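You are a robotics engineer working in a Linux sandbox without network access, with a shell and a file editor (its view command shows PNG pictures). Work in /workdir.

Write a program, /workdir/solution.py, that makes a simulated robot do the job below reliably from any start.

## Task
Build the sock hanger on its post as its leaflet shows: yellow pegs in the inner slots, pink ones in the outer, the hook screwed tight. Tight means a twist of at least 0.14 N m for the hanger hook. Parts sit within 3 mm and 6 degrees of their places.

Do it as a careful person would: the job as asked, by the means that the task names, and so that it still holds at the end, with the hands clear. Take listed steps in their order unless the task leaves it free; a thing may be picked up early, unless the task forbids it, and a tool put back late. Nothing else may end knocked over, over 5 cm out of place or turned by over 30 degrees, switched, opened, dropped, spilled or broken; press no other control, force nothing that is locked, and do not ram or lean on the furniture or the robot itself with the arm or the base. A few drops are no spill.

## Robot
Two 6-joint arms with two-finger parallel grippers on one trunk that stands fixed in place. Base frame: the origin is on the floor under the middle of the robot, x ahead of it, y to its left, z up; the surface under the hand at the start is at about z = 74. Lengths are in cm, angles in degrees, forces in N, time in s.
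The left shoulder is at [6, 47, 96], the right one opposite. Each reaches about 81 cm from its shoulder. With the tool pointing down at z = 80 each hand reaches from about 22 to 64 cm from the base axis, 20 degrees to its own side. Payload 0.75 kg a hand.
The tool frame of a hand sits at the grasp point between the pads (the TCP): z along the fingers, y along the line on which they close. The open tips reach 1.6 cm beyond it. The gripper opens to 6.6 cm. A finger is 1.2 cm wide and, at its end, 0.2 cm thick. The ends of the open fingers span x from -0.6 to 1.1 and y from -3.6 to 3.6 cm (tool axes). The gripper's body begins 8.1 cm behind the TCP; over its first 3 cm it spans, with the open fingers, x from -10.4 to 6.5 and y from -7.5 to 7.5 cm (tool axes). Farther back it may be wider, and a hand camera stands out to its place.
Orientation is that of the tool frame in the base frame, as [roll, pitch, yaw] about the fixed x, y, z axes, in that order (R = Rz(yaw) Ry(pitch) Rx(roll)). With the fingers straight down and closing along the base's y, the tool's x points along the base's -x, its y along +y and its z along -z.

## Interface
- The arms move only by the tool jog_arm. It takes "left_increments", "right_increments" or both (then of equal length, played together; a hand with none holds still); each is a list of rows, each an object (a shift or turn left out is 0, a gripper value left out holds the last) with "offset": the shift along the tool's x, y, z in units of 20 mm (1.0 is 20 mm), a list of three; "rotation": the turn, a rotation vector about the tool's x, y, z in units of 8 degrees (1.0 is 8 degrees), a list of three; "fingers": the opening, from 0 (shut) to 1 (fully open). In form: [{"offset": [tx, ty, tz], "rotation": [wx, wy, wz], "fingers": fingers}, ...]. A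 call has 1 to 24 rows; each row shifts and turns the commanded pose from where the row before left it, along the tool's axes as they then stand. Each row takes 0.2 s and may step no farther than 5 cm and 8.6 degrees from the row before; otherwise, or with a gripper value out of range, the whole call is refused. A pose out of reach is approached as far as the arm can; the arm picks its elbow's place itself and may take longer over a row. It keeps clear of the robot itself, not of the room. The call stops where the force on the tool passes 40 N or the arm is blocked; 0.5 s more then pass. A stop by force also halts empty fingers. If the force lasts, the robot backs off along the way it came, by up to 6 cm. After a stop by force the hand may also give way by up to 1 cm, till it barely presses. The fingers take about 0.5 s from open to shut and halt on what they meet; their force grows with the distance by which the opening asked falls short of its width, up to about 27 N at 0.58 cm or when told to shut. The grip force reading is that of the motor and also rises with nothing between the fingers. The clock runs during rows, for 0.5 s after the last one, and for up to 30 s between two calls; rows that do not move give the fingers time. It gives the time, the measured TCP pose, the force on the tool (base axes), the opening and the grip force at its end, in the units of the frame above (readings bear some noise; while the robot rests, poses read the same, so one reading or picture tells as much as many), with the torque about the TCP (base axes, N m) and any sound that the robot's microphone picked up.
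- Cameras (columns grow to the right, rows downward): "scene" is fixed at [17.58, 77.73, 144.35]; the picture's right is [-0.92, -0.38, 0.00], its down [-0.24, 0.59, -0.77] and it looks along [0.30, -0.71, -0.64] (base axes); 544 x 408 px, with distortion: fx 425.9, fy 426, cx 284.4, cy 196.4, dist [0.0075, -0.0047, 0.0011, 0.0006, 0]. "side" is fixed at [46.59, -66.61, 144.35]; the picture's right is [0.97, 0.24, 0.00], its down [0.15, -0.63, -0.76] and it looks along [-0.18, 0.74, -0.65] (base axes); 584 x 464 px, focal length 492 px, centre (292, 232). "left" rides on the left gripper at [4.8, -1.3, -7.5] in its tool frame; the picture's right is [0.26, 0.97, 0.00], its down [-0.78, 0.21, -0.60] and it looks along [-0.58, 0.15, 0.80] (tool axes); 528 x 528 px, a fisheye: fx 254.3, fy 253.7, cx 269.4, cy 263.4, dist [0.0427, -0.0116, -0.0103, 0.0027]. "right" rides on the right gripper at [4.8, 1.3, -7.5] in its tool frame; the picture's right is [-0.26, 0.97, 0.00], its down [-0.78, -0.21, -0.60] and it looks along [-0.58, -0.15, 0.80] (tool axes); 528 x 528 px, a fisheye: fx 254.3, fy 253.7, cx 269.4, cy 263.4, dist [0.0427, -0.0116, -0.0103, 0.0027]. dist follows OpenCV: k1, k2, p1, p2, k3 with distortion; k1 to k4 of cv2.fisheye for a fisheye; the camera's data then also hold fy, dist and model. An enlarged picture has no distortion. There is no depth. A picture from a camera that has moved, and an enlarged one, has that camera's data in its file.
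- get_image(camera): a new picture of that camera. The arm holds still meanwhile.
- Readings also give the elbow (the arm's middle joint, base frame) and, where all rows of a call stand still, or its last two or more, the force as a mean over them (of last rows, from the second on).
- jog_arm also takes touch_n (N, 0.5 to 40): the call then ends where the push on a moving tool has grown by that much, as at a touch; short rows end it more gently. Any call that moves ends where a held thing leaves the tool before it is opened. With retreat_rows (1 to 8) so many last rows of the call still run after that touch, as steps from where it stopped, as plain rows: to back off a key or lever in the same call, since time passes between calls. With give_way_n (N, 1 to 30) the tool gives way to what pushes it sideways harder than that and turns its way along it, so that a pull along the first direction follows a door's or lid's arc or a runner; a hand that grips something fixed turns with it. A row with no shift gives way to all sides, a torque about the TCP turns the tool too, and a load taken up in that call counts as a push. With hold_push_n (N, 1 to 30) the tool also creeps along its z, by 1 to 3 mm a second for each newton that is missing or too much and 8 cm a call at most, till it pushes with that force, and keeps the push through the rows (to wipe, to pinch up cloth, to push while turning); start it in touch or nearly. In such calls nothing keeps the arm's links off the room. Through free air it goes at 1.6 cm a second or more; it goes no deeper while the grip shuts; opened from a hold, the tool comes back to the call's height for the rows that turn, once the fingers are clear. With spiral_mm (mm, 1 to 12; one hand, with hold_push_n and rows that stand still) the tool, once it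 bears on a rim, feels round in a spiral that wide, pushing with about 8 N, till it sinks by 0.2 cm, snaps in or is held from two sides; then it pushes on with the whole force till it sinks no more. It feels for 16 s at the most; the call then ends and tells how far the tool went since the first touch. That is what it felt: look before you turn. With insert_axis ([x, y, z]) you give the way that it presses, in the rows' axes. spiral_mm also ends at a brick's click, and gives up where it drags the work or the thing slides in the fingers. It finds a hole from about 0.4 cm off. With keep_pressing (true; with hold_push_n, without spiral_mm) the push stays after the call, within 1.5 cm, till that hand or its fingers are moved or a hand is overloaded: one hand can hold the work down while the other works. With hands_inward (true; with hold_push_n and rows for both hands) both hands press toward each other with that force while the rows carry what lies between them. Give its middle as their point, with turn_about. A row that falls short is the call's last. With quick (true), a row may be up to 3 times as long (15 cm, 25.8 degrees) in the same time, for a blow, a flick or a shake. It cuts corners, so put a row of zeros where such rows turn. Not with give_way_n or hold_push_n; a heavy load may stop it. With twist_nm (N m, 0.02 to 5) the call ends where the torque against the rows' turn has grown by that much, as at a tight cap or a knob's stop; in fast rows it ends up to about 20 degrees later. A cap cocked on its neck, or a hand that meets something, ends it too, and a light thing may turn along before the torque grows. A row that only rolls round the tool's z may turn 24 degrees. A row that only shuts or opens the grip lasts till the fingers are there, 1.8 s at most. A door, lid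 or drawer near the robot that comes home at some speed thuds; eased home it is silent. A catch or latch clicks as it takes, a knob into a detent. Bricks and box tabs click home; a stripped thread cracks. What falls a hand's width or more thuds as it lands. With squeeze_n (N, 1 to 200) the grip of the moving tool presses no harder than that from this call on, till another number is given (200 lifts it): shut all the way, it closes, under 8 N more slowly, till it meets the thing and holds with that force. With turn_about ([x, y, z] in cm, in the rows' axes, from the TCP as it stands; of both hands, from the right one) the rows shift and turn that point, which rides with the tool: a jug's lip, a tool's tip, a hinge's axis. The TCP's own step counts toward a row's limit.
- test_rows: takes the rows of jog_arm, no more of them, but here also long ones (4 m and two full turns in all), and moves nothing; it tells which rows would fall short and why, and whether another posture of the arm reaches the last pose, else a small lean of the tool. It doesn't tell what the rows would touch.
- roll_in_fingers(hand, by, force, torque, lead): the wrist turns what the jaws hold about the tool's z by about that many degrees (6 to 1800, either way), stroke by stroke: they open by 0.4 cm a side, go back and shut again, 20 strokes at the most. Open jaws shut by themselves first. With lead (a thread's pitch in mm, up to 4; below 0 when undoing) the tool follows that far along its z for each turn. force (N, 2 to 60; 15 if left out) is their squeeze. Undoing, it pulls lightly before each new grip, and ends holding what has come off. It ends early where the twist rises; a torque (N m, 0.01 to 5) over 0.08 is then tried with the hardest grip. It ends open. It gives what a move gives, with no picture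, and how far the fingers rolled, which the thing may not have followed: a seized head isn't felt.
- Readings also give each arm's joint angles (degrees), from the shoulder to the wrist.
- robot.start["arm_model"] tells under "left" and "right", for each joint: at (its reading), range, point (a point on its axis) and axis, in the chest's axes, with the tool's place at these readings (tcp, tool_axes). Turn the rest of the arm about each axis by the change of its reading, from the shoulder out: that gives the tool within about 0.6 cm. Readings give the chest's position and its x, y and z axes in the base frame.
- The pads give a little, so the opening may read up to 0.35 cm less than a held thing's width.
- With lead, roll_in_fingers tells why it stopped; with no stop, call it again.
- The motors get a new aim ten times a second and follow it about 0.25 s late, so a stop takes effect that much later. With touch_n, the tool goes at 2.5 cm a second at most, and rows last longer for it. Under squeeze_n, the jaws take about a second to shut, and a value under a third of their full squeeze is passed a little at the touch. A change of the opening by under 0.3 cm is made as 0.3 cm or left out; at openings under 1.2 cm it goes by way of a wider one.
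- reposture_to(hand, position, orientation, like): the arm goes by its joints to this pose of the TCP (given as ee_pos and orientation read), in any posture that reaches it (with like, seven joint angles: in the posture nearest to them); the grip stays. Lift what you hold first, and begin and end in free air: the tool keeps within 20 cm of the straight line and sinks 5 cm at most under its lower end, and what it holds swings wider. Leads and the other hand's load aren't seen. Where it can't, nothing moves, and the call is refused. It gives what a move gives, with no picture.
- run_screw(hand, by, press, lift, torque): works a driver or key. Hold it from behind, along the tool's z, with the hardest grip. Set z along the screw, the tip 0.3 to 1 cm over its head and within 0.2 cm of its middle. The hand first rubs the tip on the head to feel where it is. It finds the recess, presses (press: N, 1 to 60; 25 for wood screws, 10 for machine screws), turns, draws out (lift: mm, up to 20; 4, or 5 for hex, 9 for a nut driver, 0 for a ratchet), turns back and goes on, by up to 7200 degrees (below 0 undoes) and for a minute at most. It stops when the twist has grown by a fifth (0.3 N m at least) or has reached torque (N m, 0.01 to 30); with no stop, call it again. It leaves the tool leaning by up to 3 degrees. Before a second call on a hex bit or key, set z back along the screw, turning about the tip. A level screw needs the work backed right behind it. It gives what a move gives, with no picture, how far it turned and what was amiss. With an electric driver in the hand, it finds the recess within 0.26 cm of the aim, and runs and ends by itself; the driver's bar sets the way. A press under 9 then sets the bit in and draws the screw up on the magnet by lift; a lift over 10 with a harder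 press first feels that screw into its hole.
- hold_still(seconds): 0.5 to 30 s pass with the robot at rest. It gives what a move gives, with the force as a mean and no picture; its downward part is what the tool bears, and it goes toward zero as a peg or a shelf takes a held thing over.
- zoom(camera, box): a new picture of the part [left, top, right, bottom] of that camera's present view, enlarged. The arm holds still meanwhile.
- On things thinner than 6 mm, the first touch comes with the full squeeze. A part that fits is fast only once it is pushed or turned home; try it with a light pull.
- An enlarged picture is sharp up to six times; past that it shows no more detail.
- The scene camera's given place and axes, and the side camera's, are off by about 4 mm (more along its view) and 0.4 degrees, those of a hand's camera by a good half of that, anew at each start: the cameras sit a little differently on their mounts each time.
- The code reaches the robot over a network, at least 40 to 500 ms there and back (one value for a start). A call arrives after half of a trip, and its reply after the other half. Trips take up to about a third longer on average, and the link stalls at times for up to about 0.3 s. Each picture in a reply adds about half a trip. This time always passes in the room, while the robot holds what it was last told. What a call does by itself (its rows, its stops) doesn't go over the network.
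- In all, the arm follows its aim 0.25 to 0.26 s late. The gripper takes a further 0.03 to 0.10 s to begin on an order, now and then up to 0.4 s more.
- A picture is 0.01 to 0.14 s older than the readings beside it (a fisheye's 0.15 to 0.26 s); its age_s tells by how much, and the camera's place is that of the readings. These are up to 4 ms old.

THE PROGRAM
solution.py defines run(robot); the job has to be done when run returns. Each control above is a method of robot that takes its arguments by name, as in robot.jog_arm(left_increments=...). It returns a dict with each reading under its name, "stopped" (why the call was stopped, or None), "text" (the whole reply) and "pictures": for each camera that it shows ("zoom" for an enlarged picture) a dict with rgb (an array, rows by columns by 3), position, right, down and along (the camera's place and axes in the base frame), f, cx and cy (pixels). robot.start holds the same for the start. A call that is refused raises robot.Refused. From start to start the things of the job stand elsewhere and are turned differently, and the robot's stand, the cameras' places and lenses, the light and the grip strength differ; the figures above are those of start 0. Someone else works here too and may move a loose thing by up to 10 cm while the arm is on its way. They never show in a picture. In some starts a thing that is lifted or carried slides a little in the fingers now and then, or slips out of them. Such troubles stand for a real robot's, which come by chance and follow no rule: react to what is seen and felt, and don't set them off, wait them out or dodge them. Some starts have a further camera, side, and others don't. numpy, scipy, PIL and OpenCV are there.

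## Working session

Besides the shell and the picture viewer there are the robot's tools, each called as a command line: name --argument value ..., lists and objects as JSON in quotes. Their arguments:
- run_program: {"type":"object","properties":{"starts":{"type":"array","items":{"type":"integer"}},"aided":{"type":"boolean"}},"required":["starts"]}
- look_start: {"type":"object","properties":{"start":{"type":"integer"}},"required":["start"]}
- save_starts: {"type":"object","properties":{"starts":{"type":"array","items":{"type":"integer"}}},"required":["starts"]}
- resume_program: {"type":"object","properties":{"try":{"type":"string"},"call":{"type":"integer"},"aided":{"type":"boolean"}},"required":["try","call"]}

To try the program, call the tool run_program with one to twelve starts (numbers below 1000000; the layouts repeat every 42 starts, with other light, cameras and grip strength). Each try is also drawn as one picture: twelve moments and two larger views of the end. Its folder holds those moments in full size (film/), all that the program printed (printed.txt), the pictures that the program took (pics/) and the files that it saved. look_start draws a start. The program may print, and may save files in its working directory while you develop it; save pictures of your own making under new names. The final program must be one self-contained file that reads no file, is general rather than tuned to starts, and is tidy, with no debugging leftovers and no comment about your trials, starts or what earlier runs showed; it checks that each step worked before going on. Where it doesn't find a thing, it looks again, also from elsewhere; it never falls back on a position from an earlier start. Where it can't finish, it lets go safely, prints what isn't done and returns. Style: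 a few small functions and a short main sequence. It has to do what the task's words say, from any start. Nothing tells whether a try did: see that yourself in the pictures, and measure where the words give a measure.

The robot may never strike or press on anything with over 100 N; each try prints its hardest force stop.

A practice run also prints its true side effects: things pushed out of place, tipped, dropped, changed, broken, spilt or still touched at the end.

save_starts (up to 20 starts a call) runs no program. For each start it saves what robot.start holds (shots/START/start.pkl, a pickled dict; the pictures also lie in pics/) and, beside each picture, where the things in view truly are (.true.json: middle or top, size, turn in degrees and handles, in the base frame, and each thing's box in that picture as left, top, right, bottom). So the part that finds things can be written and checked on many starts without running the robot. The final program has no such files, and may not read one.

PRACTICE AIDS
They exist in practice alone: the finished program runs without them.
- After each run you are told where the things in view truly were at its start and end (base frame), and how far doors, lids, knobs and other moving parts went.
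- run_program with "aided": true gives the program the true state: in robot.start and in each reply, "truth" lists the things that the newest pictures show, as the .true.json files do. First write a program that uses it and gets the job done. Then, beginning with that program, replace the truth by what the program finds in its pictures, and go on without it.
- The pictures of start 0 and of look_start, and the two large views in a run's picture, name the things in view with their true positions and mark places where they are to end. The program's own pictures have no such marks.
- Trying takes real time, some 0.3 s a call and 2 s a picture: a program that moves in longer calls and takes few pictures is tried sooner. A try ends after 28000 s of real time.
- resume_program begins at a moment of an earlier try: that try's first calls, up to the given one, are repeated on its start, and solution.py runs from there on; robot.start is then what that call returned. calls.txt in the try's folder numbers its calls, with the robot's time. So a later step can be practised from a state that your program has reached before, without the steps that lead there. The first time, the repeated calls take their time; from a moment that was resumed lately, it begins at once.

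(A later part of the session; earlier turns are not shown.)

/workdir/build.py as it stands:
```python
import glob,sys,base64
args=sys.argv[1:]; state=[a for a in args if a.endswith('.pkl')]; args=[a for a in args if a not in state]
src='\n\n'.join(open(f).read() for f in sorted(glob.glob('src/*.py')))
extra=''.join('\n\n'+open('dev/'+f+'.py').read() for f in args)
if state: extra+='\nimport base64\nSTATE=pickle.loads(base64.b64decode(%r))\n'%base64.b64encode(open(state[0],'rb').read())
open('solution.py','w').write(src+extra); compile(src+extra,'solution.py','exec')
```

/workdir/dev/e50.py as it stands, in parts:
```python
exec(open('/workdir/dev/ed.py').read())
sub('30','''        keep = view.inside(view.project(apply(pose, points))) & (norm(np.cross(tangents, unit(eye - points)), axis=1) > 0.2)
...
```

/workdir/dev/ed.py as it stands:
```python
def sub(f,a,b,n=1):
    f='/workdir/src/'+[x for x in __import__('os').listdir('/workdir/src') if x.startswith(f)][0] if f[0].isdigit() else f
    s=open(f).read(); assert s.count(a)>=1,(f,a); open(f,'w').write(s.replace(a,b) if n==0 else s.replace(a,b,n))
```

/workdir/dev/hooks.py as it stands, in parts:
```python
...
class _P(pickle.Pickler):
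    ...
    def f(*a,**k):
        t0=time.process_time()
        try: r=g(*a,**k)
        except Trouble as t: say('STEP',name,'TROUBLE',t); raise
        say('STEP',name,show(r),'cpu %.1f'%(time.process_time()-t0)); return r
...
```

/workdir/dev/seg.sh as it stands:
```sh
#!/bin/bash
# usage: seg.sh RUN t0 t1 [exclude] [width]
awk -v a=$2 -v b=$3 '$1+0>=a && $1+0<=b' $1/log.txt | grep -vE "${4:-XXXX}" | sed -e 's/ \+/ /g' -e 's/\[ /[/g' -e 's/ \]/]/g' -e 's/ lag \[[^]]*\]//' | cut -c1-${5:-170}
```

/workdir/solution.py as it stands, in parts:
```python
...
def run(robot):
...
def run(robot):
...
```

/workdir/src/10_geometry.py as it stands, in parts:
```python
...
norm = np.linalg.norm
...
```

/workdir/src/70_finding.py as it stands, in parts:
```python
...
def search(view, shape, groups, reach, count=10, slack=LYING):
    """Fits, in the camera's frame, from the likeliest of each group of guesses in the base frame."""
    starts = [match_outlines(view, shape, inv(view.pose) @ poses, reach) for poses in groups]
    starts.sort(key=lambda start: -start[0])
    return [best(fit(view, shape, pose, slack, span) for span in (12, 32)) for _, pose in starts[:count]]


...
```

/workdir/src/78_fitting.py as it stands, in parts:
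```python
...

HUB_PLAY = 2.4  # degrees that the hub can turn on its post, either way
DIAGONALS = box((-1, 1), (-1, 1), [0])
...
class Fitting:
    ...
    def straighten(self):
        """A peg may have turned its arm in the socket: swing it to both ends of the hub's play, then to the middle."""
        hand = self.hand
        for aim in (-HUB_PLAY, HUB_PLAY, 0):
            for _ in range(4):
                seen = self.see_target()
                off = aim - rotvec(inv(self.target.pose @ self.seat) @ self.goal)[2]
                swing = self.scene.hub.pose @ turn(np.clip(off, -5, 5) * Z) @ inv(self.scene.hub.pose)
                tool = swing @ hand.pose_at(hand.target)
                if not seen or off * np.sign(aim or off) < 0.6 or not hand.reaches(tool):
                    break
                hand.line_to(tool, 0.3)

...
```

```bash
cd /workdir; bash dev/seg.sh runs/049_start320 1160 1320 " [lr] [0-9]+ +(q|\{)|LOOK" 230; echo; bash dev/seg.sh runs/049_start323 975 1015 "LOOK" 200
```

```text
1161.1 locate ARM n 18 m 0.82 s 0.65 mid [39.52 1.76 84.03] moved [0.06 0.1 0.12] [0.3 -0.4 1.] 
1161.1 YAW True 1.0 true 1.0 hub 1.0
1161.1 STEP inspect -0.16764956573704115 cpu 1.8
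1161.1 STEP insert None cpu 7.8
1161.1 STEP truth [('hanger arm', [39.3, 1.7, 84.0], 0), ('yellow peg', [39.5, 1.4, 83.2], 0)]
1161.1 CHECKPOINT 592 yellow peg
1161.1 STEP choose PEGS['yellow'] [45.1 -30. 79.] | r tip[0. 0.1 0.6] z[0. -0.9 -0.4] x[0. -0.4 0.9] w2.2 > l tip[0. 0.1 -2.5] z[0. 0.7 -0.7] x[0. -0.7 -0.7] w1.5 | cost 4.0 seat [50.9 1.6 83.2] entry [0. 1. 0.] cpu 2.4
1173.2 locate PEGS['yellow'] n 15 m 0.83 s 1.00 mid [44.84 -29.79 78.94] moved [-0.25 0.25 -0.11] [0.1 0.2 -0.1] 
1175.8 locate PEGS['yellow'] n 15 m 0.78 s 1.00 mid [44.85 -29.8 78.9] moved [0.02 -0. -0.03] [0.1 0.1 0.] 
1184.9 locate PEGS['yellow'] n 15 m 0.79 s 0.78 mid [44.7 -29.91 86.23] moved [-0.1 0.13 -0.15] [-0.9 -0.5 0.3] 
1184.9 STEP pick_up None cpu 1.0
1184.9 STEP choose PEGS['yellow'] [44.7 -30.1 86.3] | r tip[-0. 0. 0.7] z[0. -0.9 -0.4] x[-0. -0.4 0.9] w2.2 > l tip[0. 0.4 -2.7] z[0. 0.8 -0.6] x[0. -0.6 -0.8] w1.5 | cost 4.1 seat [50.9 1.6 83.2] entry [0. 1. 0.] cpu 0.5
1203.8 locate PEGS['yellow'] n 15 m 0.79 s 0.77 mid [34.36 -13.7 92.56] moved [-0.07 0.2 -0.1] [0.2 0.4 -0.3] 
1210.8 locate PEGS['yellow'] n 15 m 0.81 s 0.88 mid [34.33 -13.97 92.75] moved [-0.12 -0.14 0.12] [0. 0.3 0.4] 
1215.1 locate PEGS['yellow'] n 15 m 0.83 s 0.96 mid [34.27 -13.95 92.72] moved [-0.06 0.01 -0.03] [-1.2 -0.5 0.] 
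1232.2 locate PEGS['yellow'] n 15 m 0.69 s 0.71 mid [34.33 -14.03 92.85] moved [-0.12 -0.21 0.15] [-0.1 0.3 0.8] 
1232.2 STEP hand_over None cpu 2.3
1244.0 TEXT ['left_mean force: [-1.56, 2.28, 9.31]', 'right_mean force: [0.95, 0.12, -0.22]', "left joints allow a turn about the tool's z of: [270.0, -70.0]"]
1248.5 STEP put_down None cpu 0.3
1248.5 STEP choose TROUBLE no yellow peg can be brought to its place
1254.8 IDENT 219 PEGS['yellow'] m 0.83 s 0.95 [45.51 13.92 75.31] tilt 91 OK true (array([0.11, 0.12, -0.19]), 88) cpu 2.3
1254.8 STEP survey None cpu 3.2
1254.8 STEP recover None cpu 3.2
1254.8 STEP choose PEGS['yellow'] [45.5 13.9 75.7] | l tip[0. 0.1 0.7] z[0. -0.8 -0.6] x[0. 0.6 -0.8] w2.2 | cost 4.1 seat [50.9 1.6 83.2] entry [-0. -1. -0.] cpu 1.0
1265.1 locate PEGS['yellow'] n 27 m 0.09 s 1.00 mid [45.47 14.13 76.45] moved [-0.05 0.21 0.72] [10. 5.3 4.1] REJECTED
1265.1 STEP pick_up TROUBLE the yellow peg isn't where it was
1272.7 IDENT 222 PEGS['yellow'] m 0.83 s 1.00 [47.24 6.01 75.24] tilt 88 OK true (array([0.14, 0.01, -0.26]), 88) cpu 2.1
1272.7 STEP survey None cpu 3.2
1272.7 STEP recover None cpu 3.2
1272.7 STEP choose PEGS['yellow'] [47.2 6. 75.6] | l tip[0. -0.4 0.3] z[0. -0.8 -0.6] x[0. 0.6 -0.8] w2.2 | cost 4.0 seat [50.9 1.6 83.2] entry [-0. -1. -0.] cpu 0.9
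1283.0 locate PEGS['yellow'] n 15 m 0.81 s 1.00 mid [47.09 6.1 75.43] moved [-0.15 0.1 -0.16] [1.3 1.7 0.2] 
1288.6 locate PEGS['yellow'] n 15 m 0.73 s 0.96 mid [47.11 6.08 75.36] moved [0.02 -0.02 -0.07] [-1.9 -1.6 0.2] 
1298.5 locate PEGS['yellow'] n 15 m 0.77 s 0.84 mid [46.72 6.16 78.25] moved [0.11 0.01 -0.16] [0.4 0.6 1.7] 
1298.5 STEP pick_up None cpu 1.1
1298.5 STEP choose PEGS['yellow'] [46.7 6.2 78.2] | l tip[0. -0.2 0.3] z[0. -0.8 -0.6] x[0. 0.6 -0.8] w2.2 | cost 4.1 seat [50.9 1.6 83.2] entry [-0. -1. -0.] cpu 0.3
1305.4 locate PEGS['yellow'] n 15 m 0.77 s 0.83 mid [50.91 1.83 92.33] moved [0.02 0.02 -0.02] [-0.3 -0.2 0.8] 
1305.4 locate ARM n 18 m 0.79 s 0.87 mid [51.19 1.95 84.03] moved [0.04 0.13 -0.01] [-0.8 -0.4 0.4] 
1305.4 YAW True 0.4 true 1.0 hub 1.0
1311.0 locate PEGS['yellow'] n 15 m 0.77 s 0.83 mid [51.3 1.44 89.78] moved [-0.05 0.02 -0.1] [0. 0. 0.5] 
1311.0 locate ARM n 18 m 0.77 s 0.79 mid [51.19 1.95 84.01] moved [0. 0. -0.02] [-0.3 -0.3 0.5] 
1311.0 YAW True 0.5 true 1.0 hub 1.0
1311.0 FIT past [-0.28] h 0.86 rot [12.6 -0.2 0.4] F [-1.4, 1.2, -0.1] goal [50.94 1.71 85.51] [0. 0. 0.5]
1316.8 locate PEGS['yellow'] n 15 m 0.75 s 0.81 mid [51.69 1.15 88.25] moved [0.01 0.01 -0.03] [0. 0.1 0.4] 
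1316.8 locate ARM n 18 m 0.74 s 0.74 mid [51.27 1.75 83.99] moved [0.08 -0.2 -0.02] [-0.4 -0.4 -0.8] 
1316.8 YAW True -0.8 true -1.0 hub -1.0
1316.8 FIT past [-0.05] h -0.73 rot [12.8 0. 1.5] F [-5.4, 4.3, 0.1] goal [51.01 1.51 85.49] [0. 0. -0.8]

 975.6 r 1 q [66. 48. 57. -33. 26. 40.] p [39.3 15.62 92.11] err [0.29 0.12 0.58] F [-2.9, -6.4, 1.0] [0.13, 0.01, 0.07] w 2.11 
 976.7 r 1 q [66. 48. 57. -34. 27. 41.] p [39.3 15.62 92.21] err [0.29 0.12 0.67] F [-2.4, -7.1, 0.9] [0.08, -0.07, 0.06] w 3.78 
 979.0 r 8 q [67. 38. 70. -41. 25. 49.] p [36.9 12.79 95.37] err [0.29 0.18 0.23] F [2.4, 6.8, -1.2] [0.02, 0.02, -0.03] w 3.78 
 979.0 locate ARM n 18 m 0.76 s 0.66 mid [39.61 16.82 83.99] moved [0.19 0.2 -0.03] [-0.1 0.4 0.3] 
 979.0 YAW True 0.3 true 0.0 hub 0.0
 979.0 STEP inspect -0.16775575346073257 cpu 1.8
 979.0 STEP insert None cpu 8.2
 979.0 STEP truth [('hanger arm', [39.5, 16.8, 84.0], 0), ('yellow peg', [39.7, 16.6, 83.2], 0)]
 979.0 CHECKPOINT 515 yellow peg
 979.0 STEP choose PEGS['yellow'] [44.8 -24.9 79.] | r tip[0. 0. 0.6] z[-0.5 0. -0.9] x[0.9 0. -0.5] w1.4 | cost 4.1 seat [39.8 5.6 83.2] entry [0. 1. 0.] cpu 4.1
 986.7 r 1 q [67. 38. 70. -41. 25. 49.] p [36.88 12.74 95.54] err [0.27 0.13 0.4] F [0.3, 3.5, -1.5] [0.06, 0.03, 0.04] w 3.0 
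 991.4 r 20 q [43. 40. 69. -22. 92. 136.] p [44.83 -21.73 87.92] err [0.11 0.16 0.11] F [-2.5, -2.9, 0.2] [0.03, -0.01, 0.02] w 3.0 
 991.4 locate PEGS['yellow'] n 15 m 0.76 s 1.00 mid [45.07 -25.39 78.79] moved [0.3 -0.49 -0.23] [-0. -0.3 -0.3] 
 993.8 r 6 q [41. 40. 75. -23. 85. 137.] p [45.08 -23.89 84.76] err [0.05 0.23 0.21] F [0.5, 1.9, 1.6] [-0.01, 0.05, -0.02] w 3.0 
 995.1 r 3 q [40. 40. 76. -23. 84. 137.] p [45.07 -24.2 84.41] err [0.04 -0.08 -0.14] F [2.1, 1.9, 0.8] [-0.08, 0.01, -0.04] w 3.0 
 995.1 locate PEGS['yellow'] n 15 m 0.66 s 1.00 mid [44.91 -25.5 78.82] moved [-0.16 -0.11 0.02] [-0.2 0.4 -1.1] 
 997.1 r 4 q [40. 41. 78. -23. 83. 138.] p [44.91 -24.98 83.12] err [-0.01 -0.01 -0.15] F [0.4, 0.6, 1.8] [-0.05, 0.06, 0.0] w 3.0 
 998.2 r 1 q [40. 41. 78. -23. 83. 138.] p [44.92 -25. 83.1] err [0. -0.03 -0.17] F [0.2, 0.1, 4.7] [0.08, -0.02, 0.03] w 2.38 
 999.1 r 1 q [40. 41. 78. -23. 83. 138.] p [44.92 -24.99 83.09] err [-0. 0.01 -0.01] F [-0.2, 0.5, 7.2] [-0.03, 0.17, -0.05] w 2.38 
1000.2 r 1 q [40. 41. 78. -23. 82. 139.] p [44.95 -24.97 82.96] err [0.03 0.03 -0.14] F [0.7, 0.9, 1.3] [-0.04, 0.06, -0.05] w 3.0 
1002.4 r 7 q [42. 41. 70. -23. 91. 138.] p [45.04 -22.48 87.22] err [0.1 -0.05 -0.05] F [-0.2, -0.4, -2.0] [0.08, -0.08, 0.06] w 3.0 
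1002.4 STEP pick_up TROUBLE the fingers missed the yellow peg
1004.7 r 1 q [42. 41. 70. -23. 91. 138.] p [45.03 -22.46 87.31] err [0.09 -0.03 0.04] F [-0.5, -0.6, -2.1] [0.05, -0.06, 0.03] w 0.97 
1009.1 r 18 q [28. 25. 71. -0. 84. -1.] p [48.62 -24.82 97.22] err [-0.05 0.04 -0.13] F [3.2, 1.2, -0.6] [0.02, -0.1, 0.01] w 0.97 
1009.1 IDENT 183 PEGS['yellow'] m 0.86 s 0.76 [44.94 -24.83 78.94] tilt 2 OK true (array([0.24, 0.17, -0.06]), 0) cpu 2.8
1009.1 STEP survey None cpu 3.6
1009.1 STEP recover None cpu 3.6
1009.1 STEP choose PEGS['yellow'] [44.9 -24.9 79.] | r tip[-0. 0. 0.5] z[-0.4 0. -0.9] x[0.9 0. -0.4] w1.4 | cost 4.1 seat [39.8 5.6 83.2] entry [0. 1. 0.] cpu 3.4
```

```bash
cd /workdir; python - <<'EOF'
exec(open('/workdir/dev/ed.py').read())
sub('78','HUB_PLAY = 2.4','HUB_PLAY = 2.1')
sub('78','off * np.sign(aim or off) < 0.6','off * np.sign(aim or off) < 0.45')
EOF
grep -l "Refused\|Traceback" runs/04*/log.txt; grep -oh "heard: [a-z ,]*" runs/04[1-9]*/log.txt | sort | uniq -c; grep -oh "stopped in row [0-9]* ([a-z]* hand): [a-z ]*" runs/04[789]*/log.txt | sed 's/row [0-9]*//' | sort | uniq -c; python - <<'EOF'
import re,glob,numpy as np
m=[];f=[]
for r in sorted(glob.glob('/workdir/runs/04[89]_*/log.txt')):
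    L=open(r).read().split('\n'); best=0
    for i,l in enumerate(L):
        k=re.search(r' F \[([^\]]*)\] \[([^\]]*)\]',l)
        if k:
            best=max(best,np.linalg.norm(eval(k[1])))
        if 'STEP stroke True' in l:
            t=[abs(eval(k[2])[2]) for x in L[i-30:i] if (k:=re.search(r' F \[([^\]]*)\] \[([^\]]*)\]',x))]; m.append(max(t))
    f.append(round(float(best)))
print('peak twist',m); print('peak force',f)
EOF
```

```text
      4 heard: thud
      3 stopped in  (left hand): the force on the tool passed its limit at 
     44 stopped in  (left hand): the held thing left the tool
     48 stopped in  (left hand): the torque grew by the amount asked
      2 stopped in  (right hand): the force on the tool changed by as much as was asked
     19 stopped in  (right hand): the held thing left the tool
     28 stopped in  (right hand): the torque grew by the amount asked
peak twist [0.5, 0.5, 0.39, 0.44, 0.44, 0.39, 0.63, 0.4, 0.45, 0.41, 0.38, 0.39, 0.48, 0.48, 0.52, 0.4, 0.47, 0.46, 0.43, 0.43, 0.44, 0.55, 0.41, 0.45]
peak force [15, 17, 15, 16, 16, 16, 17, 16, 15, 12, 22, 14, 17, 12, 19, 13, 13, 21, 14, 13, 23, 15, 15, 21]
```

```bash
cd /workdir; python - <<'EOF'
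p='/workdir/src/10_geometry.py'; s=open(p).read()
s='''"""Builds the sock hanger on its post: four arms, the hook screwed tight, yellow pegs inside, pink pegs outside.

The hand cameras find each part by fitting its outline to their pictures. A part is lifted, passed between the hands
where its grip doesn't suit, led into its hole by sight and inspected. The main sequence is run(), at the end.
"""
'''+s
open(p,'w').write(s)
EOF
python build.py; mkdir -p old/src_050; cp src/* old/src_050/; cp solution.py old/final_050.py; grep -n "print\|open(\|truth\|pickle" solution.py; wc -l solution.py; awk 'length>120' solution.py | wc -l; python -c "exec(open('solution.py').read())"
```

```text
1861:        print(f'Stopped because {trouble}. Not done:', ', '.join(NAMES[shape] for shape in to_do))
1862 solution.py
0
```

run_program --starts '[329,330,331,332,333,334,335,336,337,338,339,340]' --aided false

```text
start 329: the program ran to its end; ended at 1396 s after 862 calls; force stops 0; side effects: none; picture: runs/050_start329/film.png
truly, at the start (base frame, cm): hanger arm middle [57.1, 38.9, 76.8], turned -148.0 degrees; hanger arm middle [54.8, 17.1, 75.5], turned -12.0 degrees; hanger arm middle [45.2, 40.6, 76.0], turned -72.0 degrees; hanger arm middle [25.3, 42.7, 75.5], turned -99.0 degrees; yellow peg middle [52.7, -15.0, 79.0], turned -90.0 degrees; yellow peg middle [52.7, -25.0, 79.0], turned -90.0 degrees; yellow peg middle [44.7, -30.0, 79.0], turned -90.0 degrees; yellow peg middle [44.7, -20.0, 79.0], turned -90.0 degrees; pink peg middle [52.7, -20.0, 79.0], turned -90.0 degrees; pink peg middle [52.7, -30.0, 79.0], turned -90.0 degrees; pink peg middle [44.7, -15.0, 79.0], turned -90.0 degrees; pink peg middle [44.7, -25.0, 79.0], turned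 -90.0 degrees; hanger hook middle [31.5, -16.0, 77.5], turned 148.0 degrees; hanger hub middle [45.2, 6.0, 83.4], turned -45.0 degrees; sock hanger board middle [45.7, 6.0, 77.8], turned -90.0 degrees
truly, at the end (base frame, cm): hanger arm middle [50.9, 11.7, 84.0], turned 45.0 degrees; hanger arm middle [50.9, 0.1, 84.0], turned -45.0 degrees; hanger arm middle [39.3, 0.1, 84.0], turned -135.0 degrees; hanger arm middle [39.4, 11.7, 84.0], turned 135.0 degrees; yellow peg middle [39.7, 11.4, 83.2], turned -43.0 degrees; yellow peg middle [50.6, 0.3, 83.2], turned -45.0 degrees; yellow peg middle [39.5, 0.4, 83.2], turned -135.0 degrees; yellow peg middle [50.6, 11.5, 83.2], turned -135.0 degrees; pink peg middle [54.4, 15.3, 83.2], turned 46.0 degrees; pink peg middle [35.8, -3.4, 83.2], turned 45.0 degrees; pink peg middle [35.8, 15.3, 83.2], turned -45.0 degrees; pink peg middle [54.5, -3.6, 83.2], turned -45.0 degrees; hanger hook middle [45.1, 5.9, 90.6], turned -25.0 degrees; hanger hub middle [45.1, 5.9, 83.4], turned -45.0 degrees

start 330: the program ran to its end; ended at 1895 s after 901 calls; force stops 0; side effects: none; picture: runs/050_start330/film.png
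truly, at the start (base frame, cm): hanger arm middle [60.0, 30.1, 76.2], turned 145.0 degrees; hanger arm middle [42.5, 41.4, 75.1], turned 144.0 degrees; hanger arm middle [40.9, 16.4, 75.5], turned 66.0 degrees; hanger arm middle [35.8, 30.8, 75.5], turned 3.0 degrees; yellow peg middle [52.7, -20.0, 79.0], turned -90.0 degrees; yellow peg middle [52.7, -30.0, 79.0], turned -90.0 degrees; yellow peg middle [44.7, -35.0, 79.0], turned -90.0 degrees; yellow peg middle [44.7, -25.0, 79.0], turned -90.0 degrees; pink peg middle [52.7, -25.0, 79.0], turned -90.0 degrees; pink peg middle [52.7, -35.0, 79.0], turned -90.0 degrees; pink peg middle [44.7, -20.0, 79.0], turned -90.0 degrees; pink peg middle [44.7, -30.0, 79.0], turned -90.0 degrees; hanger hook middle [39.3, -28.0, 77.5], turned -84.0 degrees; hanger hub middle [45.2, 1.0, 83.4], turned -45.0 degrees; sock hanger board middle [45.7, 1.0, 77.8], turned -90.0 degrees
truly, at the end (base frame, cm): hanger arm middle [50.9, 6.7, 84.0], turned 45.0 degrees; hanger arm middle [39.4, -4.9, 84.0], turned -134.0 degrees; hanger arm middle [51.0, -4.8, 84.0], turned -44.0 degrees; hanger arm middle [39.3, 6.7, 84.0], turned 135.0 degrees; yellow peg middle [39.6, 6.4, 83.2], turned -44.0 degrees; yellow peg middle [50.7, -4.6, 83.2], turned -45.0 degrees; yellow peg middle [39.7, -4.7, 83.2], turned 47.0 degrees; yellow peg middle [50.6, 6.4, 83.2], turned 45.0 degrees; pink peg middle [54.4, 10.3, 83.2], turned 45.0 degrees; pink peg middle [54.5, -8.4, 83.2], turned -44.0 degrees; pink peg middle [35.9, -8.6, 83.2], turned 46.0 degrees; pink peg middle [35.8, 10.2, 83.2], turned -45.0 degrees; hanger hook middle [45.1, 0.9, 90.6], turned 141.0 degrees

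start 331: the program ran to its end; ended at 1537 s after 862 calls; force stops 0; side effects: none; picture: runs/050_start331/film.png
truly, at the start (base frame, cm): hanger arm middle [56.8, 19.4, 76.0], turned -99.0 degrees; hanger arm middle [49.0, 34.3, 75.5], turned 7.0 degrees; hanger arm middle [30.7, 3.6, 75.5], turned -89.0 degrees; hanger arm middle [41.3, 1.7, 75.5], turned -16.0 degrees; yellow peg middle [52.7, -25.0, 79.0], turned -90.0 degrees; yellow peg middle [52.7, -35.0, 79.0], turned -90.0 degrees; yellow peg middle [44.7, -40.0, 79.0], turned -90.0 degrees; yellow peg middle [44.7, -30.0, 79.0], turned -90.0 degrees; pink peg middle [52.7, -30.0, 79.0], turned -90.0 degrees; pink peg middle [52.7, -40.0, 79.0], turned -90.0 degrees; pink peg middle [44.7, -25.0, 79.0], turned -90.0 degrees; pink peg middle [44.7, -35.0, 79.0], turned -90.0 degrees; hanger hook middle [32.4, -31.8, 77.2], turned 162.0 degrees; hanger hub middle [45.2, -4.0, 83.4], turned -45.0 degrees; sock hanger board middle [45.7, -4.0, 77.8], turned -90.0 degrees
truly, at the end (base frame, cm): hanger arm middle [39.3, -9.8, 84.0], turned -135.0 degrees; hanger arm middle [39.4, 1.8, 84.0], turned 135.0 degrees; hanger arm middle [50.8, -9.8, 84.0], turned -46.0 degrees; hanger arm middle [50.9, 1.7, 84.0], turned 45.0 degrees; yellow peg middle [50.6, 1.6, 83.2], turned 45.0 degrees; yellow peg middle [50.6, -9.6, 83.2], turned -46.0 degrees; yellow peg middle [39.6, 1.5, 83.2], turned -45.0 degrees; yellow peg middle [39.6, -9.5, 83.2], turned -135.0 degrees; pink peg middle [35.7, -13.2, 83.2], turned -135.0 degrees; pink peg middle [54.4, -13.5, 83.2], turned -45.0 degrees; pink peg middle [35.8, 5.3, 83.2], turned -44.0 degrees; pink peg middle [54.5, 5.3,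 83.2], turned 45.0 degrees; hanger hook middle [45.1, -4.0, 90.6], turned 158.0 degrees

start 332: the program ran to its end; ended at 1491 s after 925 calls; force stops 0; side effects: none; picture: runs/050_start332/film.png
truly, at the start (base frame, cm): hanger arm middle [58.1, 32.2, 76.4], turned -11.0 degrees; hanger arm middle [51.9, -9.1, 75.5], turned -85.0 degrees; hanger arm middle [40.8, 8.2, 75.5], turned -56.0 degrees; hanger arm middle [31.8, 32.9, 76.3], turned -51.0 degrees; yellow peg middle [52.7, -25.0, 79.0], turned -90.0 degrees; yellow peg middle [52.7, -35.0, 79.0], turned -90.0 degrees; yellow peg middle [44.7, -40.0, 79.0], turned -90.0 degrees; yellow peg middle [44.7, -30.0, 79.0], turned -90.0 degrees; pink peg middle [52.7, -30.0, 79.0], turned -90.0 degrees; pink peg middle [52.7, -40.0, 79.0], turned -90.0 degrees; pink peg middle [44.7, -25.0, 79.0], turned -90.0 degrees; pink peg middle [44.7, -35.0, 79.0], turned -90.0 degrees; hanger hook middle [35.3, -30.2, 77.5], turned 43.0 degrees; hanger hub middle [45.2, -4.0, 83.4], turned -45.0 degrees; sock hanger board middle [45.7, -4.0, 77.8], turned -90.0 degrees
truly, at the end (base frame, cm): hanger arm middle [39.3, -9.8, 84.0], turned -135.0 degrees; hanger arm middle [50.9, -9.7, 84.0], turned -45.0 degrees; hanger arm middle [50.8, 1.8, 84.0], turned 45.0 degrees; hanger arm middle [39.2, 1.8, 84.0], turned 136.0 degrees; yellow peg middle [50.5, 1.5, 83.2], turned 47.0 degrees; yellow peg middle [50.6, -9.4, 83.2], turned -45.0 degrees; yellow peg middle [39.6, -9.5, 83.2], turned -135.0 degrees; yellow peg middle [39.5, 1.5, 83.2], turned -43.0 degrees; pink peg middle [35.8, -13.4, 83.2], turned 45.0 degrees; pink peg middle [54.4, -13.4, 83.2], turned -45.0 degrees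; pink peg middle [54.3, 5.4, 83.2], turned 45.0 degrees; pink peg middle [35.6, 5.4, 83.2], turned -45.0 degrees; hanger hook middle [45.0, -4.0, 90.6], turned -43.0 degrees

start 333: the program ran to its end; ended at 1525 s after 809 calls; force stops 0; side effects: none; picture: runs/050_start333/film.png
truly, at the start (base frame, cm): hanger arm middle [57.1, 44.6, 75.2], turned 41.0 degrees; hanger arm middle [32.5, 27.2, 76.4], turned 134.0 degrees; hanger arm middle [32.6, 14.7, 75.0], turned -37.0 degrees; hanger arm middle [38.5, 40.1, 76.1], turned 29.0 degrees; yellow peg middle [52.7, -15.0, 79.0], turned -90.0 degrees; yellow peg middle [52.7, -25.0, 79.0], turned -90.0 degrees; yellow peg middle [44.7, -30.0, 79.0], turned -90.0 degrees; yellow peg middle [44.7, -20.0, 79.0], turned -90.0 degrees; pink peg middle [52.7, -20.0, 79.0], turned -90.0 degrees; pink peg middle [52.7, -30.0, 79.0], turned -90.0 degrees; pink peg middle [44.7, -15.0, 79.0], turned -90.0 degrees; pink peg middle [44.7, -25.0, 79.0], turned -90.0 degrees; hanger hook middle [33.1, -17.2, 77.5], turned -178.0 degrees; hanger hub middle [45.2, 6.0, 83.4], turned -45.0 degrees; sock hanger board middle [45.7, 6.0, 77.8], turned -90.0 degrees
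truly, at the end (base frame, cm): hanger arm middle [39.5, 0.1, 84.0], turned -135.0 degrees; hanger arm middle [51.1, 11.6, 84.0], turned 45.0 degrees; hanger arm middle [51.1, 0.0, 84.0], turned -45.0 degrees; hanger arm middle [39.5, 11.6, 84.0], turned 136.0 degrees; yellow peg middle [50.8, 11.3, 83.2], turned 45.0 degrees; yellow peg middle [50.8, 0.3, 83.2], turned -45.0 degrees; yellow peg middle [39.8, 11.3, 83.2], turned -44.0 degrees; yellow peg middle [39.9, 0.3, 83.2], turned 45.0 degrees; pink peg middle [54.7, 15.2, 83.2], turned 45.0 degrees; pink peg middle [36.0, -3.6, 83.2], turned 45.0 degrees; pink peg middle [35.9, 15.0, 83.2], turned -45.0 degrees; pink peg middle [54.7, -3.7, 83.2], turned -46.0 degrees; hanger hook middle [45.4, 5.8, 90.6], turned 142.0 degrees; hanger hub middle [45.4, 5.8, 83.4], turned -45.0 degrees

start 334: the program ran to its end; ended at 1531 s after 931 calls; force stops 0; side effects: none; picture: runs/050_start334/film.png
truly, at the start (base frame, cm): hanger arm middle [60.3, -4.3, 75.5], turned -82.0 degrees; hanger arm middle [39.6, 9.2, 75.5], turned -36.0 degrees; hanger arm middle [43.9, 28.2, 76.0], turned -90.0 degrees; hanger arm middle [59.4, 37.7, 75.9], turned 28.0 degrees; yellow peg middle [57.7, -25.0, 79.0], turned -90.0 degrees; yellow peg middle [57.7, -35.0, 79.0], turned -90.0 degrees; yellow peg middle [49.7, -40.0, 79.0], turned -90.0 degrees; yellow peg middle [49.7, -30.0, 79.0], turned -90.0 degrees; pink peg middle [57.7, -30.0, 79.0], turned -90.0 degrees; pink peg middle [57.7, -40.0, 79.0], turned -90.0 degrees; pink peg middle [49.7, -25.0, 79.0], turned -90.0 degrees; pink peg middle [49.7, -35.0, 79.0], turned -90.0 degrees; hanger hook middle [35.8, -32.4, 77.2], turned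 154.0 degrees; hanger hub middle [50.2, -4.0, 83.4], turned -45.0 degrees; sock hanger board middle [50.7, -4.0, 77.8], turned -90.0 degrees
truly, at the end (base frame, cm): hanger arm middle [44.1, 1.5, 84.0], turned 137.0 degrees; hanger arm middle [55.9, -9.8, 84.0], turned -44.0 degrees; hanger arm middle [55.7, 1.8, 84.0], turned 46.0 degrees; hanger arm middle [44.3, -9.9, 84.0], turned -134.0 degrees; yellow peg middle [55.4, 1.5, 83.2], turned -133.0 degrees; yellow peg middle [55.6, -9.5, 83.2], turned -44.0 degrees; yellow peg middle [44.6, -9.7, 83.2], turned 46.0 degrees; yellow peg middle [44.4, 1.3, 83.2], turned -43.0 degrees; pink peg middle [40.5, 4.9, 83.2], turned -43.0 degrees; pink peg middle [40.8, -13.6, 83.2], turned 46.0 degrees; pink peg middle [59.5, -13.3, 83.2], turned -44.0 degrees; pink peg middle [59.2, 5.5, 83.2], turned 46.0 degrees; hanger hook middle [50.0, -4.1, 90.6], turned -17.0 degrees

start 335: the program ran to its end; ended at 1588 s after 899 calls; force stops 0; side effects: none; picture: runs/050_start335/film.png
truly, at the start (base frame, cm): hanger arm middle [46.7, 19.0, 76.0], turned 153.0 degrees; hanger arm middle [39.9, 3.8, 75.5], turned -28.0 degrees; hanger arm middle [45.9, 31.8, 76.0], turned 119.0 degrees; hanger arm middle [53.2, 7.1, 75.5], turned -73.0 degrees; yellow peg middle [47.7, -25.0, 79.0], turned -90.0 degrees; yellow peg middle [47.7, -35.0, 79.0], turned -90.0 degrees; yellow peg middle [39.7, -40.0, 79.0], turned -90.0 degrees; yellow peg middle [39.7, -30.0, 79.0], turned -90.0 degrees; pink peg middle [47.7, -30.0, 79.0], turned -90.0 degrees; pink peg middle [47.7, -40.0, 79.0], turned -90.0 degrees; pink peg middle [39.7, -25.0, 79.0], turned -90.0 degrees; pink peg middle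 [39.7, -35.0, 79.0], turned -90.0 degrees; hanger hook middle [33.2, -30.6, 77.5], turned -30.0 degrees; hanger hub middle [40.2, -4.0, 83.4], turned -45.0 degrees; sock hanger board middle [40.7, -4.0, 77.8], turned -90.0 degrees; sock hanger leaflet middle [69.8, -5.1, 87.3], turned -92.0 degrees
truly, at the end (base frame, cm): hanger arm middle [45.9, 1.7, 84.0], turned 45.0 degrees; hanger arm middle [45.8, -9.8, 84.0], turned -45.0 degrees; hanger arm middle [34.3, -9.8, 84.0], turned -135.0 degrees; hanger arm middle [34.2, 1.7, 84.0], turned 136.0 degrees; yellow peg middle [45.6, 1.4, 83.2], turned 45.0 degrees; yellow peg middle [45.6, -9.6, 83.2], turned -45.0 degrees; yellow peg middle [34.5, 1.4, 83.2], turned -44.0 degrees; yellow peg middle [34.6, -9.6, 83.2], turned -134.0 degrees; pink peg middle [30.8, -13.4, 83.2], turned 45.0 degrees; pink peg middle [49.4, -13.4, 83.2], turned -45.0 degrees; pink peg middle [30.7, 5.2, 83.2], turned -46.0 degrees; pink peg middle [49.4, 5.3, 83.2], turned 42.0 degrees; hanger hook middle [40.1, -4.0, 90.6], turned -38.0 degrees; hanger hub middle [40.1, -4.0, 83.4], turned -45.0 degrees

start 336: the program ran to its end; ended at 1322 s after 813 calls; force stops 0; side effects: none; picture: runs/050_start336/film.png
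truly, at the start (base frame, cm): hanger arm middle [53.8, 14.0, 75.5], turned -101.0 degrees; hanger arm middle [42.1, 14.5, 75.5], turned 168.0 degrees; hanger arm middle [47.4, 27.7, 75.8], turned 146.0 degrees; hanger arm middle [29.2, 35.3, 76.8], turned -90.0 degrees; yellow peg middle [47.7, -15.0, 79.0], turned -90.0 degrees; yellow peg middle [47.7, -25.0, 79.0], turned -90.0 degrees; yellow peg middle [39.7, -30.0, 79.0], turned -90.0 degrees; yellow peg middle [39.7, -20.0, 79.0], turned -90.0 degrees; pink peg middle [47.7, -20.0, 79.0], turned -90.0 degrees; pink peg middle [47.7, -30.0, 79.0], turned -90.0 degrees; pink peg middle [39.7, -15.0, 79.0], turned -90.0 degrees; pink peg middle [39.7, -25.0, 79.0], turned -90.0 degrees; hanger hook middle [30.7, -19.0, 80.0], turned -90.0 degrees; hanger hub middle [40.2, 6.0, 83.4], turned -45.0 degrees; sock hanger board middle [40.7, 6.0, 77.8], turned -90.0 degrees
truly, at the end (base frame, cm): hanger arm middle [46.0, 0.2, 84.0], turned -46.0 degrees; hanger arm middle [46.0, 11.8, 84.0], turned 45.0 degrees; hanger arm middle [34.5, 0.3, 84.0], turned -135.0 degrees; hanger arm middle [34.5, 11.8, 84.0], turned 135.0 degrees; yellow peg middle [45.8, 11.6, 83.2], turned -136.0 degrees; yellow peg middle [34.7, 0.6, 83.2], turned 45.0 degrees; yellow peg middle [34.8, 11.5, 83.2], turned -44.0 degrees; yellow peg middle [45.7, 0.5, 83.2], turned 137.0 degrees; pink peg middle [49.6, 15.4, 83.2], turned -137.0 degrees; pink peg middle [30.9, -3.3, 83.2], turned 48.0 degrees; pink peg middle [30.9, 15.3, 83.2], turned -45.0 degrees; pink peg middle [49.5, -3.4, 83.2], turned -45.0 degrees; hanger hook middle [40.3, 6.0, 90.6], turned 159.0 degrees; hanger hub middle [40.3, 6.0, 83.4], turned -45.0 degrees

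start 337: the program ran to its end; ended at 1428 s after 864 calls; force stops 0; side effects: none; picture: runs/050_start337/film.png
truly, at the start (base frame, cm): hanger arm middle [56.5, 20.1, 75.5], turned -54.0 degrees; hanger arm middle [60.1, 42.0, 75.5], turned -94.0 degrees; hanger arm middle [39.9, 50.0, 76.4], turned -106.0 degrees; hanger arm middle [34.3, 18.3, 75.5], turned -128.0 degrees; yellow peg middle [52.7, -10.0, 79.0], turned -90.0 degrees; yellow peg middle [52.7, -20.0, 79.0], turned -90.0 degrees; yellow peg middle [44.7, -25.0, 79.0], turned -90.0 degrees; yellow peg middle [44.7, -15.0, 79.0], turned -90.0 degrees; pink peg middle [52.7, -15.0, 79.0], turned -90.0 degrees; pink peg middle [52.7, -25.0, 79.0], turned -90.0 degrees; pink peg middle [44.7, -10.0, 79.0], turned -90.0 degrees; pink peg middle [44.7, -20.0, 79.0], turned -90.0 degrees; hanger hook middle [30.3, -12.9, 77.5], turned 114.0 degrees; hanger hub middle [45.2, 11.0, 83.4], turned -45.0 degrees; sock hanger board middle [45.7, 11.0, 77.8], turned -90.0 degrees
truly, at the end (base frame, cm): hanger arm middle [50.8, 5.1, 84.0], turned -45.0 degrees; hanger arm middle [39.3, 16.7, 84.0], turned 135.0 degrees; hanger arm middle [39.4, 5.1, 84.0], turned -135.0 degrees; hanger arm middle [50.9, 16.8, 84.0], turned 45.0 degrees; yellow peg middle [50.6, 16.5, 83.2], turned 46.0 degrees; yellow peg middle [50.6, 5.3, 83.2], turned -45.0 degrees; yellow peg middle [39.6, 16.5, 83.2], turned -42.0 degrees; yellow peg middle [39.6, 5.5, 83.2], turned -135.0 degrees; pink peg middle [54.4, 20.3, 83.2], turned 45.0 degrees; pink peg middle [35.7, 20.2, 83.2], turned -45.0 degrees; pink peg middle [54.4, 1.4, 83.2], turned -45.0 degrees; pink peg middle [35.8, 1.5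, 83.2], turned 46.0 degrees; hanger hook middle [45.1, 10.9, 90.6], turned 80.0 degrees; hanger hub middle [45.1, 10.9, 83.4], turned -45.0 degrees

start 338: the program ran to its end; ended at 2339 s after 1358 calls; force stops 0; side effects: hanger arm1 on the floor; picture: runs/050_start338/film.png
truly, at the start (base frame, cm): hanger arm middle [70.6, 27.5, 75.5], turned 82.0 degrees; hanger arm middle [63.1, -0.3, 75.5], turned -94.0 degrees; hanger arm middle [46.2, 25.3, 76.8], turned -90.0 degrees; hanger arm middle [33.6, 30.4, 75.1], turned -112.0 degrees; yellow peg middle [57.7, -25.0, 79.0], turned -90.0 degrees; yellow peg middle [57.7, -35.0, 79.0], turned -90.0 degrees; yellow peg middle [49.7, -40.0, 79.0], turned -90.0 degrees; yellow peg middle [49.7, -30.0, 79.0], turned -90.0 degrees; pink peg middle [57.7, -30.0, 79.0], turned -90.0 degrees; pink peg middle [57.7, -40.0, 79.0], turned -90.0 degrees; pink peg middle [49.7, -25.0, 79.0], turned -90.0 degrees; pink peg middle [49.7, -35.0, 79.0], turned -90.0 degrees; hanger hook middle [36.6, -30.0, 77.2], turned 157.0 degrees; hanger hub middle [50.2, -4.0, 83.4], turned -45.0 degrees; sock hanger board middle [50.7, -4.0, 77.8], turned -90.0 degrees
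truly, at the end (base frame, cm): hanger arm middle [56.1, 1.9, 83.4], turned 45.0 degrees; hanger arm middle [8.7, -41.9, 1.1], turned -169.0 degrees; hanger arm middle [44.6, 1.9, 83.8], turned 135.0 degrees; hanger arm middle [56.1, -9.7, 83.8], turned -45.0 degrees; yellow peg middle [57.7, -25.0, 79.0], turned -90.0 degrees; yellow peg middle [57.7, -35.0, 79.0], turned -90.0 degrees; yellow peg middle [49.7, -40.0, 79.0], turned -90.0 degrees; yellow peg middle [49.7, -30.0, 79.0], turned -90.0 degrees; pink peg middle [57.7, -30.0, 79.0], turned -90.0 degrees; pink peg middle [57.7, -40.0, 79.0], turned -90.0 degrees; pink peg middle [49.7, -25.0, 79.0], turned -90.0 degrees; pink peg middle [49.7, -35.0, 79.0], turned -90.0 degrees; hanger hook middle [39.9, -31.2, 80.0], turned -100.0 degrees
Stopped because no arm can be brought to its place. Not done: arm, hook, yellow peg, yellow peg, yellow peg, yellow peg, pink peg, pink peg, pink peg, pink peg

start 339: the program ran to its end; ended at 1556 s after 833 calls; force stops 0; side effects: none; picture: runs/050_start339/film.png
truly, at the start (base frame, cm): hanger arm middle [58.4, 24.5, 75.5], turned 87.0 degrees; hanger arm middle [48.2, 30.3, 76.8], turned -90.0 degrees; hanger arm middle [41.6, 18.2, 75.5], turned -71.0 degrees; hanger arm middle [37.0, 35.0, 76.7], turned -16.0 degrees; yellow peg middle [52.7, -20.0, 79.0], turned -90.0 degrees; yellow peg middle [52.7, -30.0, 79.0], turned -90.0 degrees; yellow peg middle [44.7, -35.0, 79.0], turned -90.0 degrees; yellow peg middle [44.7, -25.0, 79.0], turned -90.0 degrees; pink peg middle [52.7, -25.0, 79.0], turned -90.0 degrees; pink peg middle [52.7, -35.0, 79.0], turned -90.0 degrees; pink peg middle [44.7, -20.0, 79.0], turned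 -90.0 degrees; pink peg middle [44.7, -30.0, 79.0], turned -90.0 degrees; hanger hook middle [32.3, -21.0, 77.5], turned 52.0 degrees; hanger hub middle [45.2, 1.0, 83.4], turned -45.0 degrees; sock hanger board middle [45.7, 1.0, 77.8], turned -90.0 degrees
truly, at the end (base frame, cm): hanger arm middle [39.3, 6.7, 84.0], turned 136.0 degrees; hanger arm middle [51.0, 6.8, 84.0], turned 45.0 degrees; hanger arm middle [51.0, -4.8, 84.0], turned -45.0 degrees; hanger arm middle [39.4, -4.7, 84.0], turned -135.0 degrees; yellow peg middle [39.7, 6.5, 83.2], turned -45.0 degrees; yellow peg middle [50.7, -4.5, 83.2], turned -46.0 degrees; yellow peg middle [39.6, -4.4, 83.2], turned 44.0 degrees; yellow peg middle [50.8, 6.5, 83.2], turned 45.0 degrees; pink peg middle [54.5, 10.3, 83.2], turned 45.0 degrees; pink peg middle [54.6, -8.3, 83.2], turned -46.0 degrees; pink peg middle [35.8, -8.4, 83.2], turned -136.0 degrees; pink peg middle [35.7, 10.2, 83.2], turned -44.0 degrees; hanger hook middle [45.2, 1.0, 90.6], turned 2.0 degrees

start 340: the program ran to its end; ended at 1600 s after 815 calls; force stops 0; side effects: none; picture: runs/050_start340/film.png
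truly, at the start (base frame, cm): hanger arm middle [35.1, 31.5, 76.0], turned 113.0 degrees; hanger arm middle [52.7, 32.3, 75.8], turned 121.0 degrees; hanger arm middle [52.6, 13.8, 75.5], turned -179.0 degrees; hanger arm middle [41.8, 19.3, 76.1], turned -90.0 degrees; yellow peg middle [52.7, -25.0, 79.0], turned -90.0 degrees; yellow peg middle [52.7, -35.0, 79.0], turned -90.0 degrees; yellow peg middle [44.7, -40.0, 79.0], turned -90.0 degrees; yellow peg middle [44.7, -30.0, 79.0], turned -90.0 degrees; pink peg middle [52.7, -30.0, 79.0], turned -90.0 degrees; pink peg middle [52.7, -40.0, 79.0], turned -90.0 degrees; pink peg middle [44.7, -25.0, 79.0], turned -90.0 degrees; pink peg middle [44.7, -35.0, 79.0], turned -90.0 degrees; hanger hook middle [37.4, -30.7, 77.5], turned 46.0 degrees; hanger hub middle [45.2, -4.0, 83.4], turned -45.0 degrees; sock hanger board middle [45.7, -4.0, 77.8], turned -90.0 degrees
truly, at the end (base frame, cm): hanger arm middle [50.9, 1.8, 84.0], turned 45.0 degrees; hanger arm middle [39.3, -9.8, 84.0], turned -135.0 degrees; hanger arm middle [39.3, 1.7, 84.0], turned 135.0 degrees; hanger arm middle [50.9, -9.7, 84.0], turned -44.0 degrees; yellow peg middle [39.5, 1.4, 83.2], turned -45.0 degrees; yellow peg middle [50.6, -9.5, 83.2], turned -45.0 degrees; yellow peg middle [39.6, -9.6, 83.2], turned -135.0 degrees; yellow peg middle [50.6, 1.5, 83.2], turned 45.0 degrees; pink peg middle [35.7, -13.4, 83.2], turned -134.0 degrees; pink peg middle [54.5, -13.3, 83.2], turned -44.0 degrees; pink peg middle [35.7, 5.2, 83.2], turned -45.0 degrees; pink peg middle [54.4, 5.3, 83.2], turned 46.0 degrees; hanger hook middle [45.1, -4.0, 90.6], turned 20.0 degrees
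```

```bash
cd /workdir; ls runs/050_start338 runs/050_start338/film; ls runs/050_start338/pics | wc -l; head -5 runs/050_start338/calls.txt | cut -c1-250; grep -n -i "left the tool\|thud\|stopped" runs/050_start338/calls.txt | cut -c1-220 | head -20
```

```text
runs/050_start338:
calls.txt
film
film.png
pics
printed.txt
solution.py

runs/050_start338/film:
00_0s.png
01_53s.png
02_109s.png
03_227s.png
04_358s.png
05_552s.png
06_760s.png
07_941s.png
08_1162s.png
09_1592s.png
10_1962s.png
11_2339s.png
1080
1 2.3 s jog_arm
2 5.4 s jog_arm
3 8.4 s jog_arm
4 8.6 s get_image
5 8.8 s zoom
```

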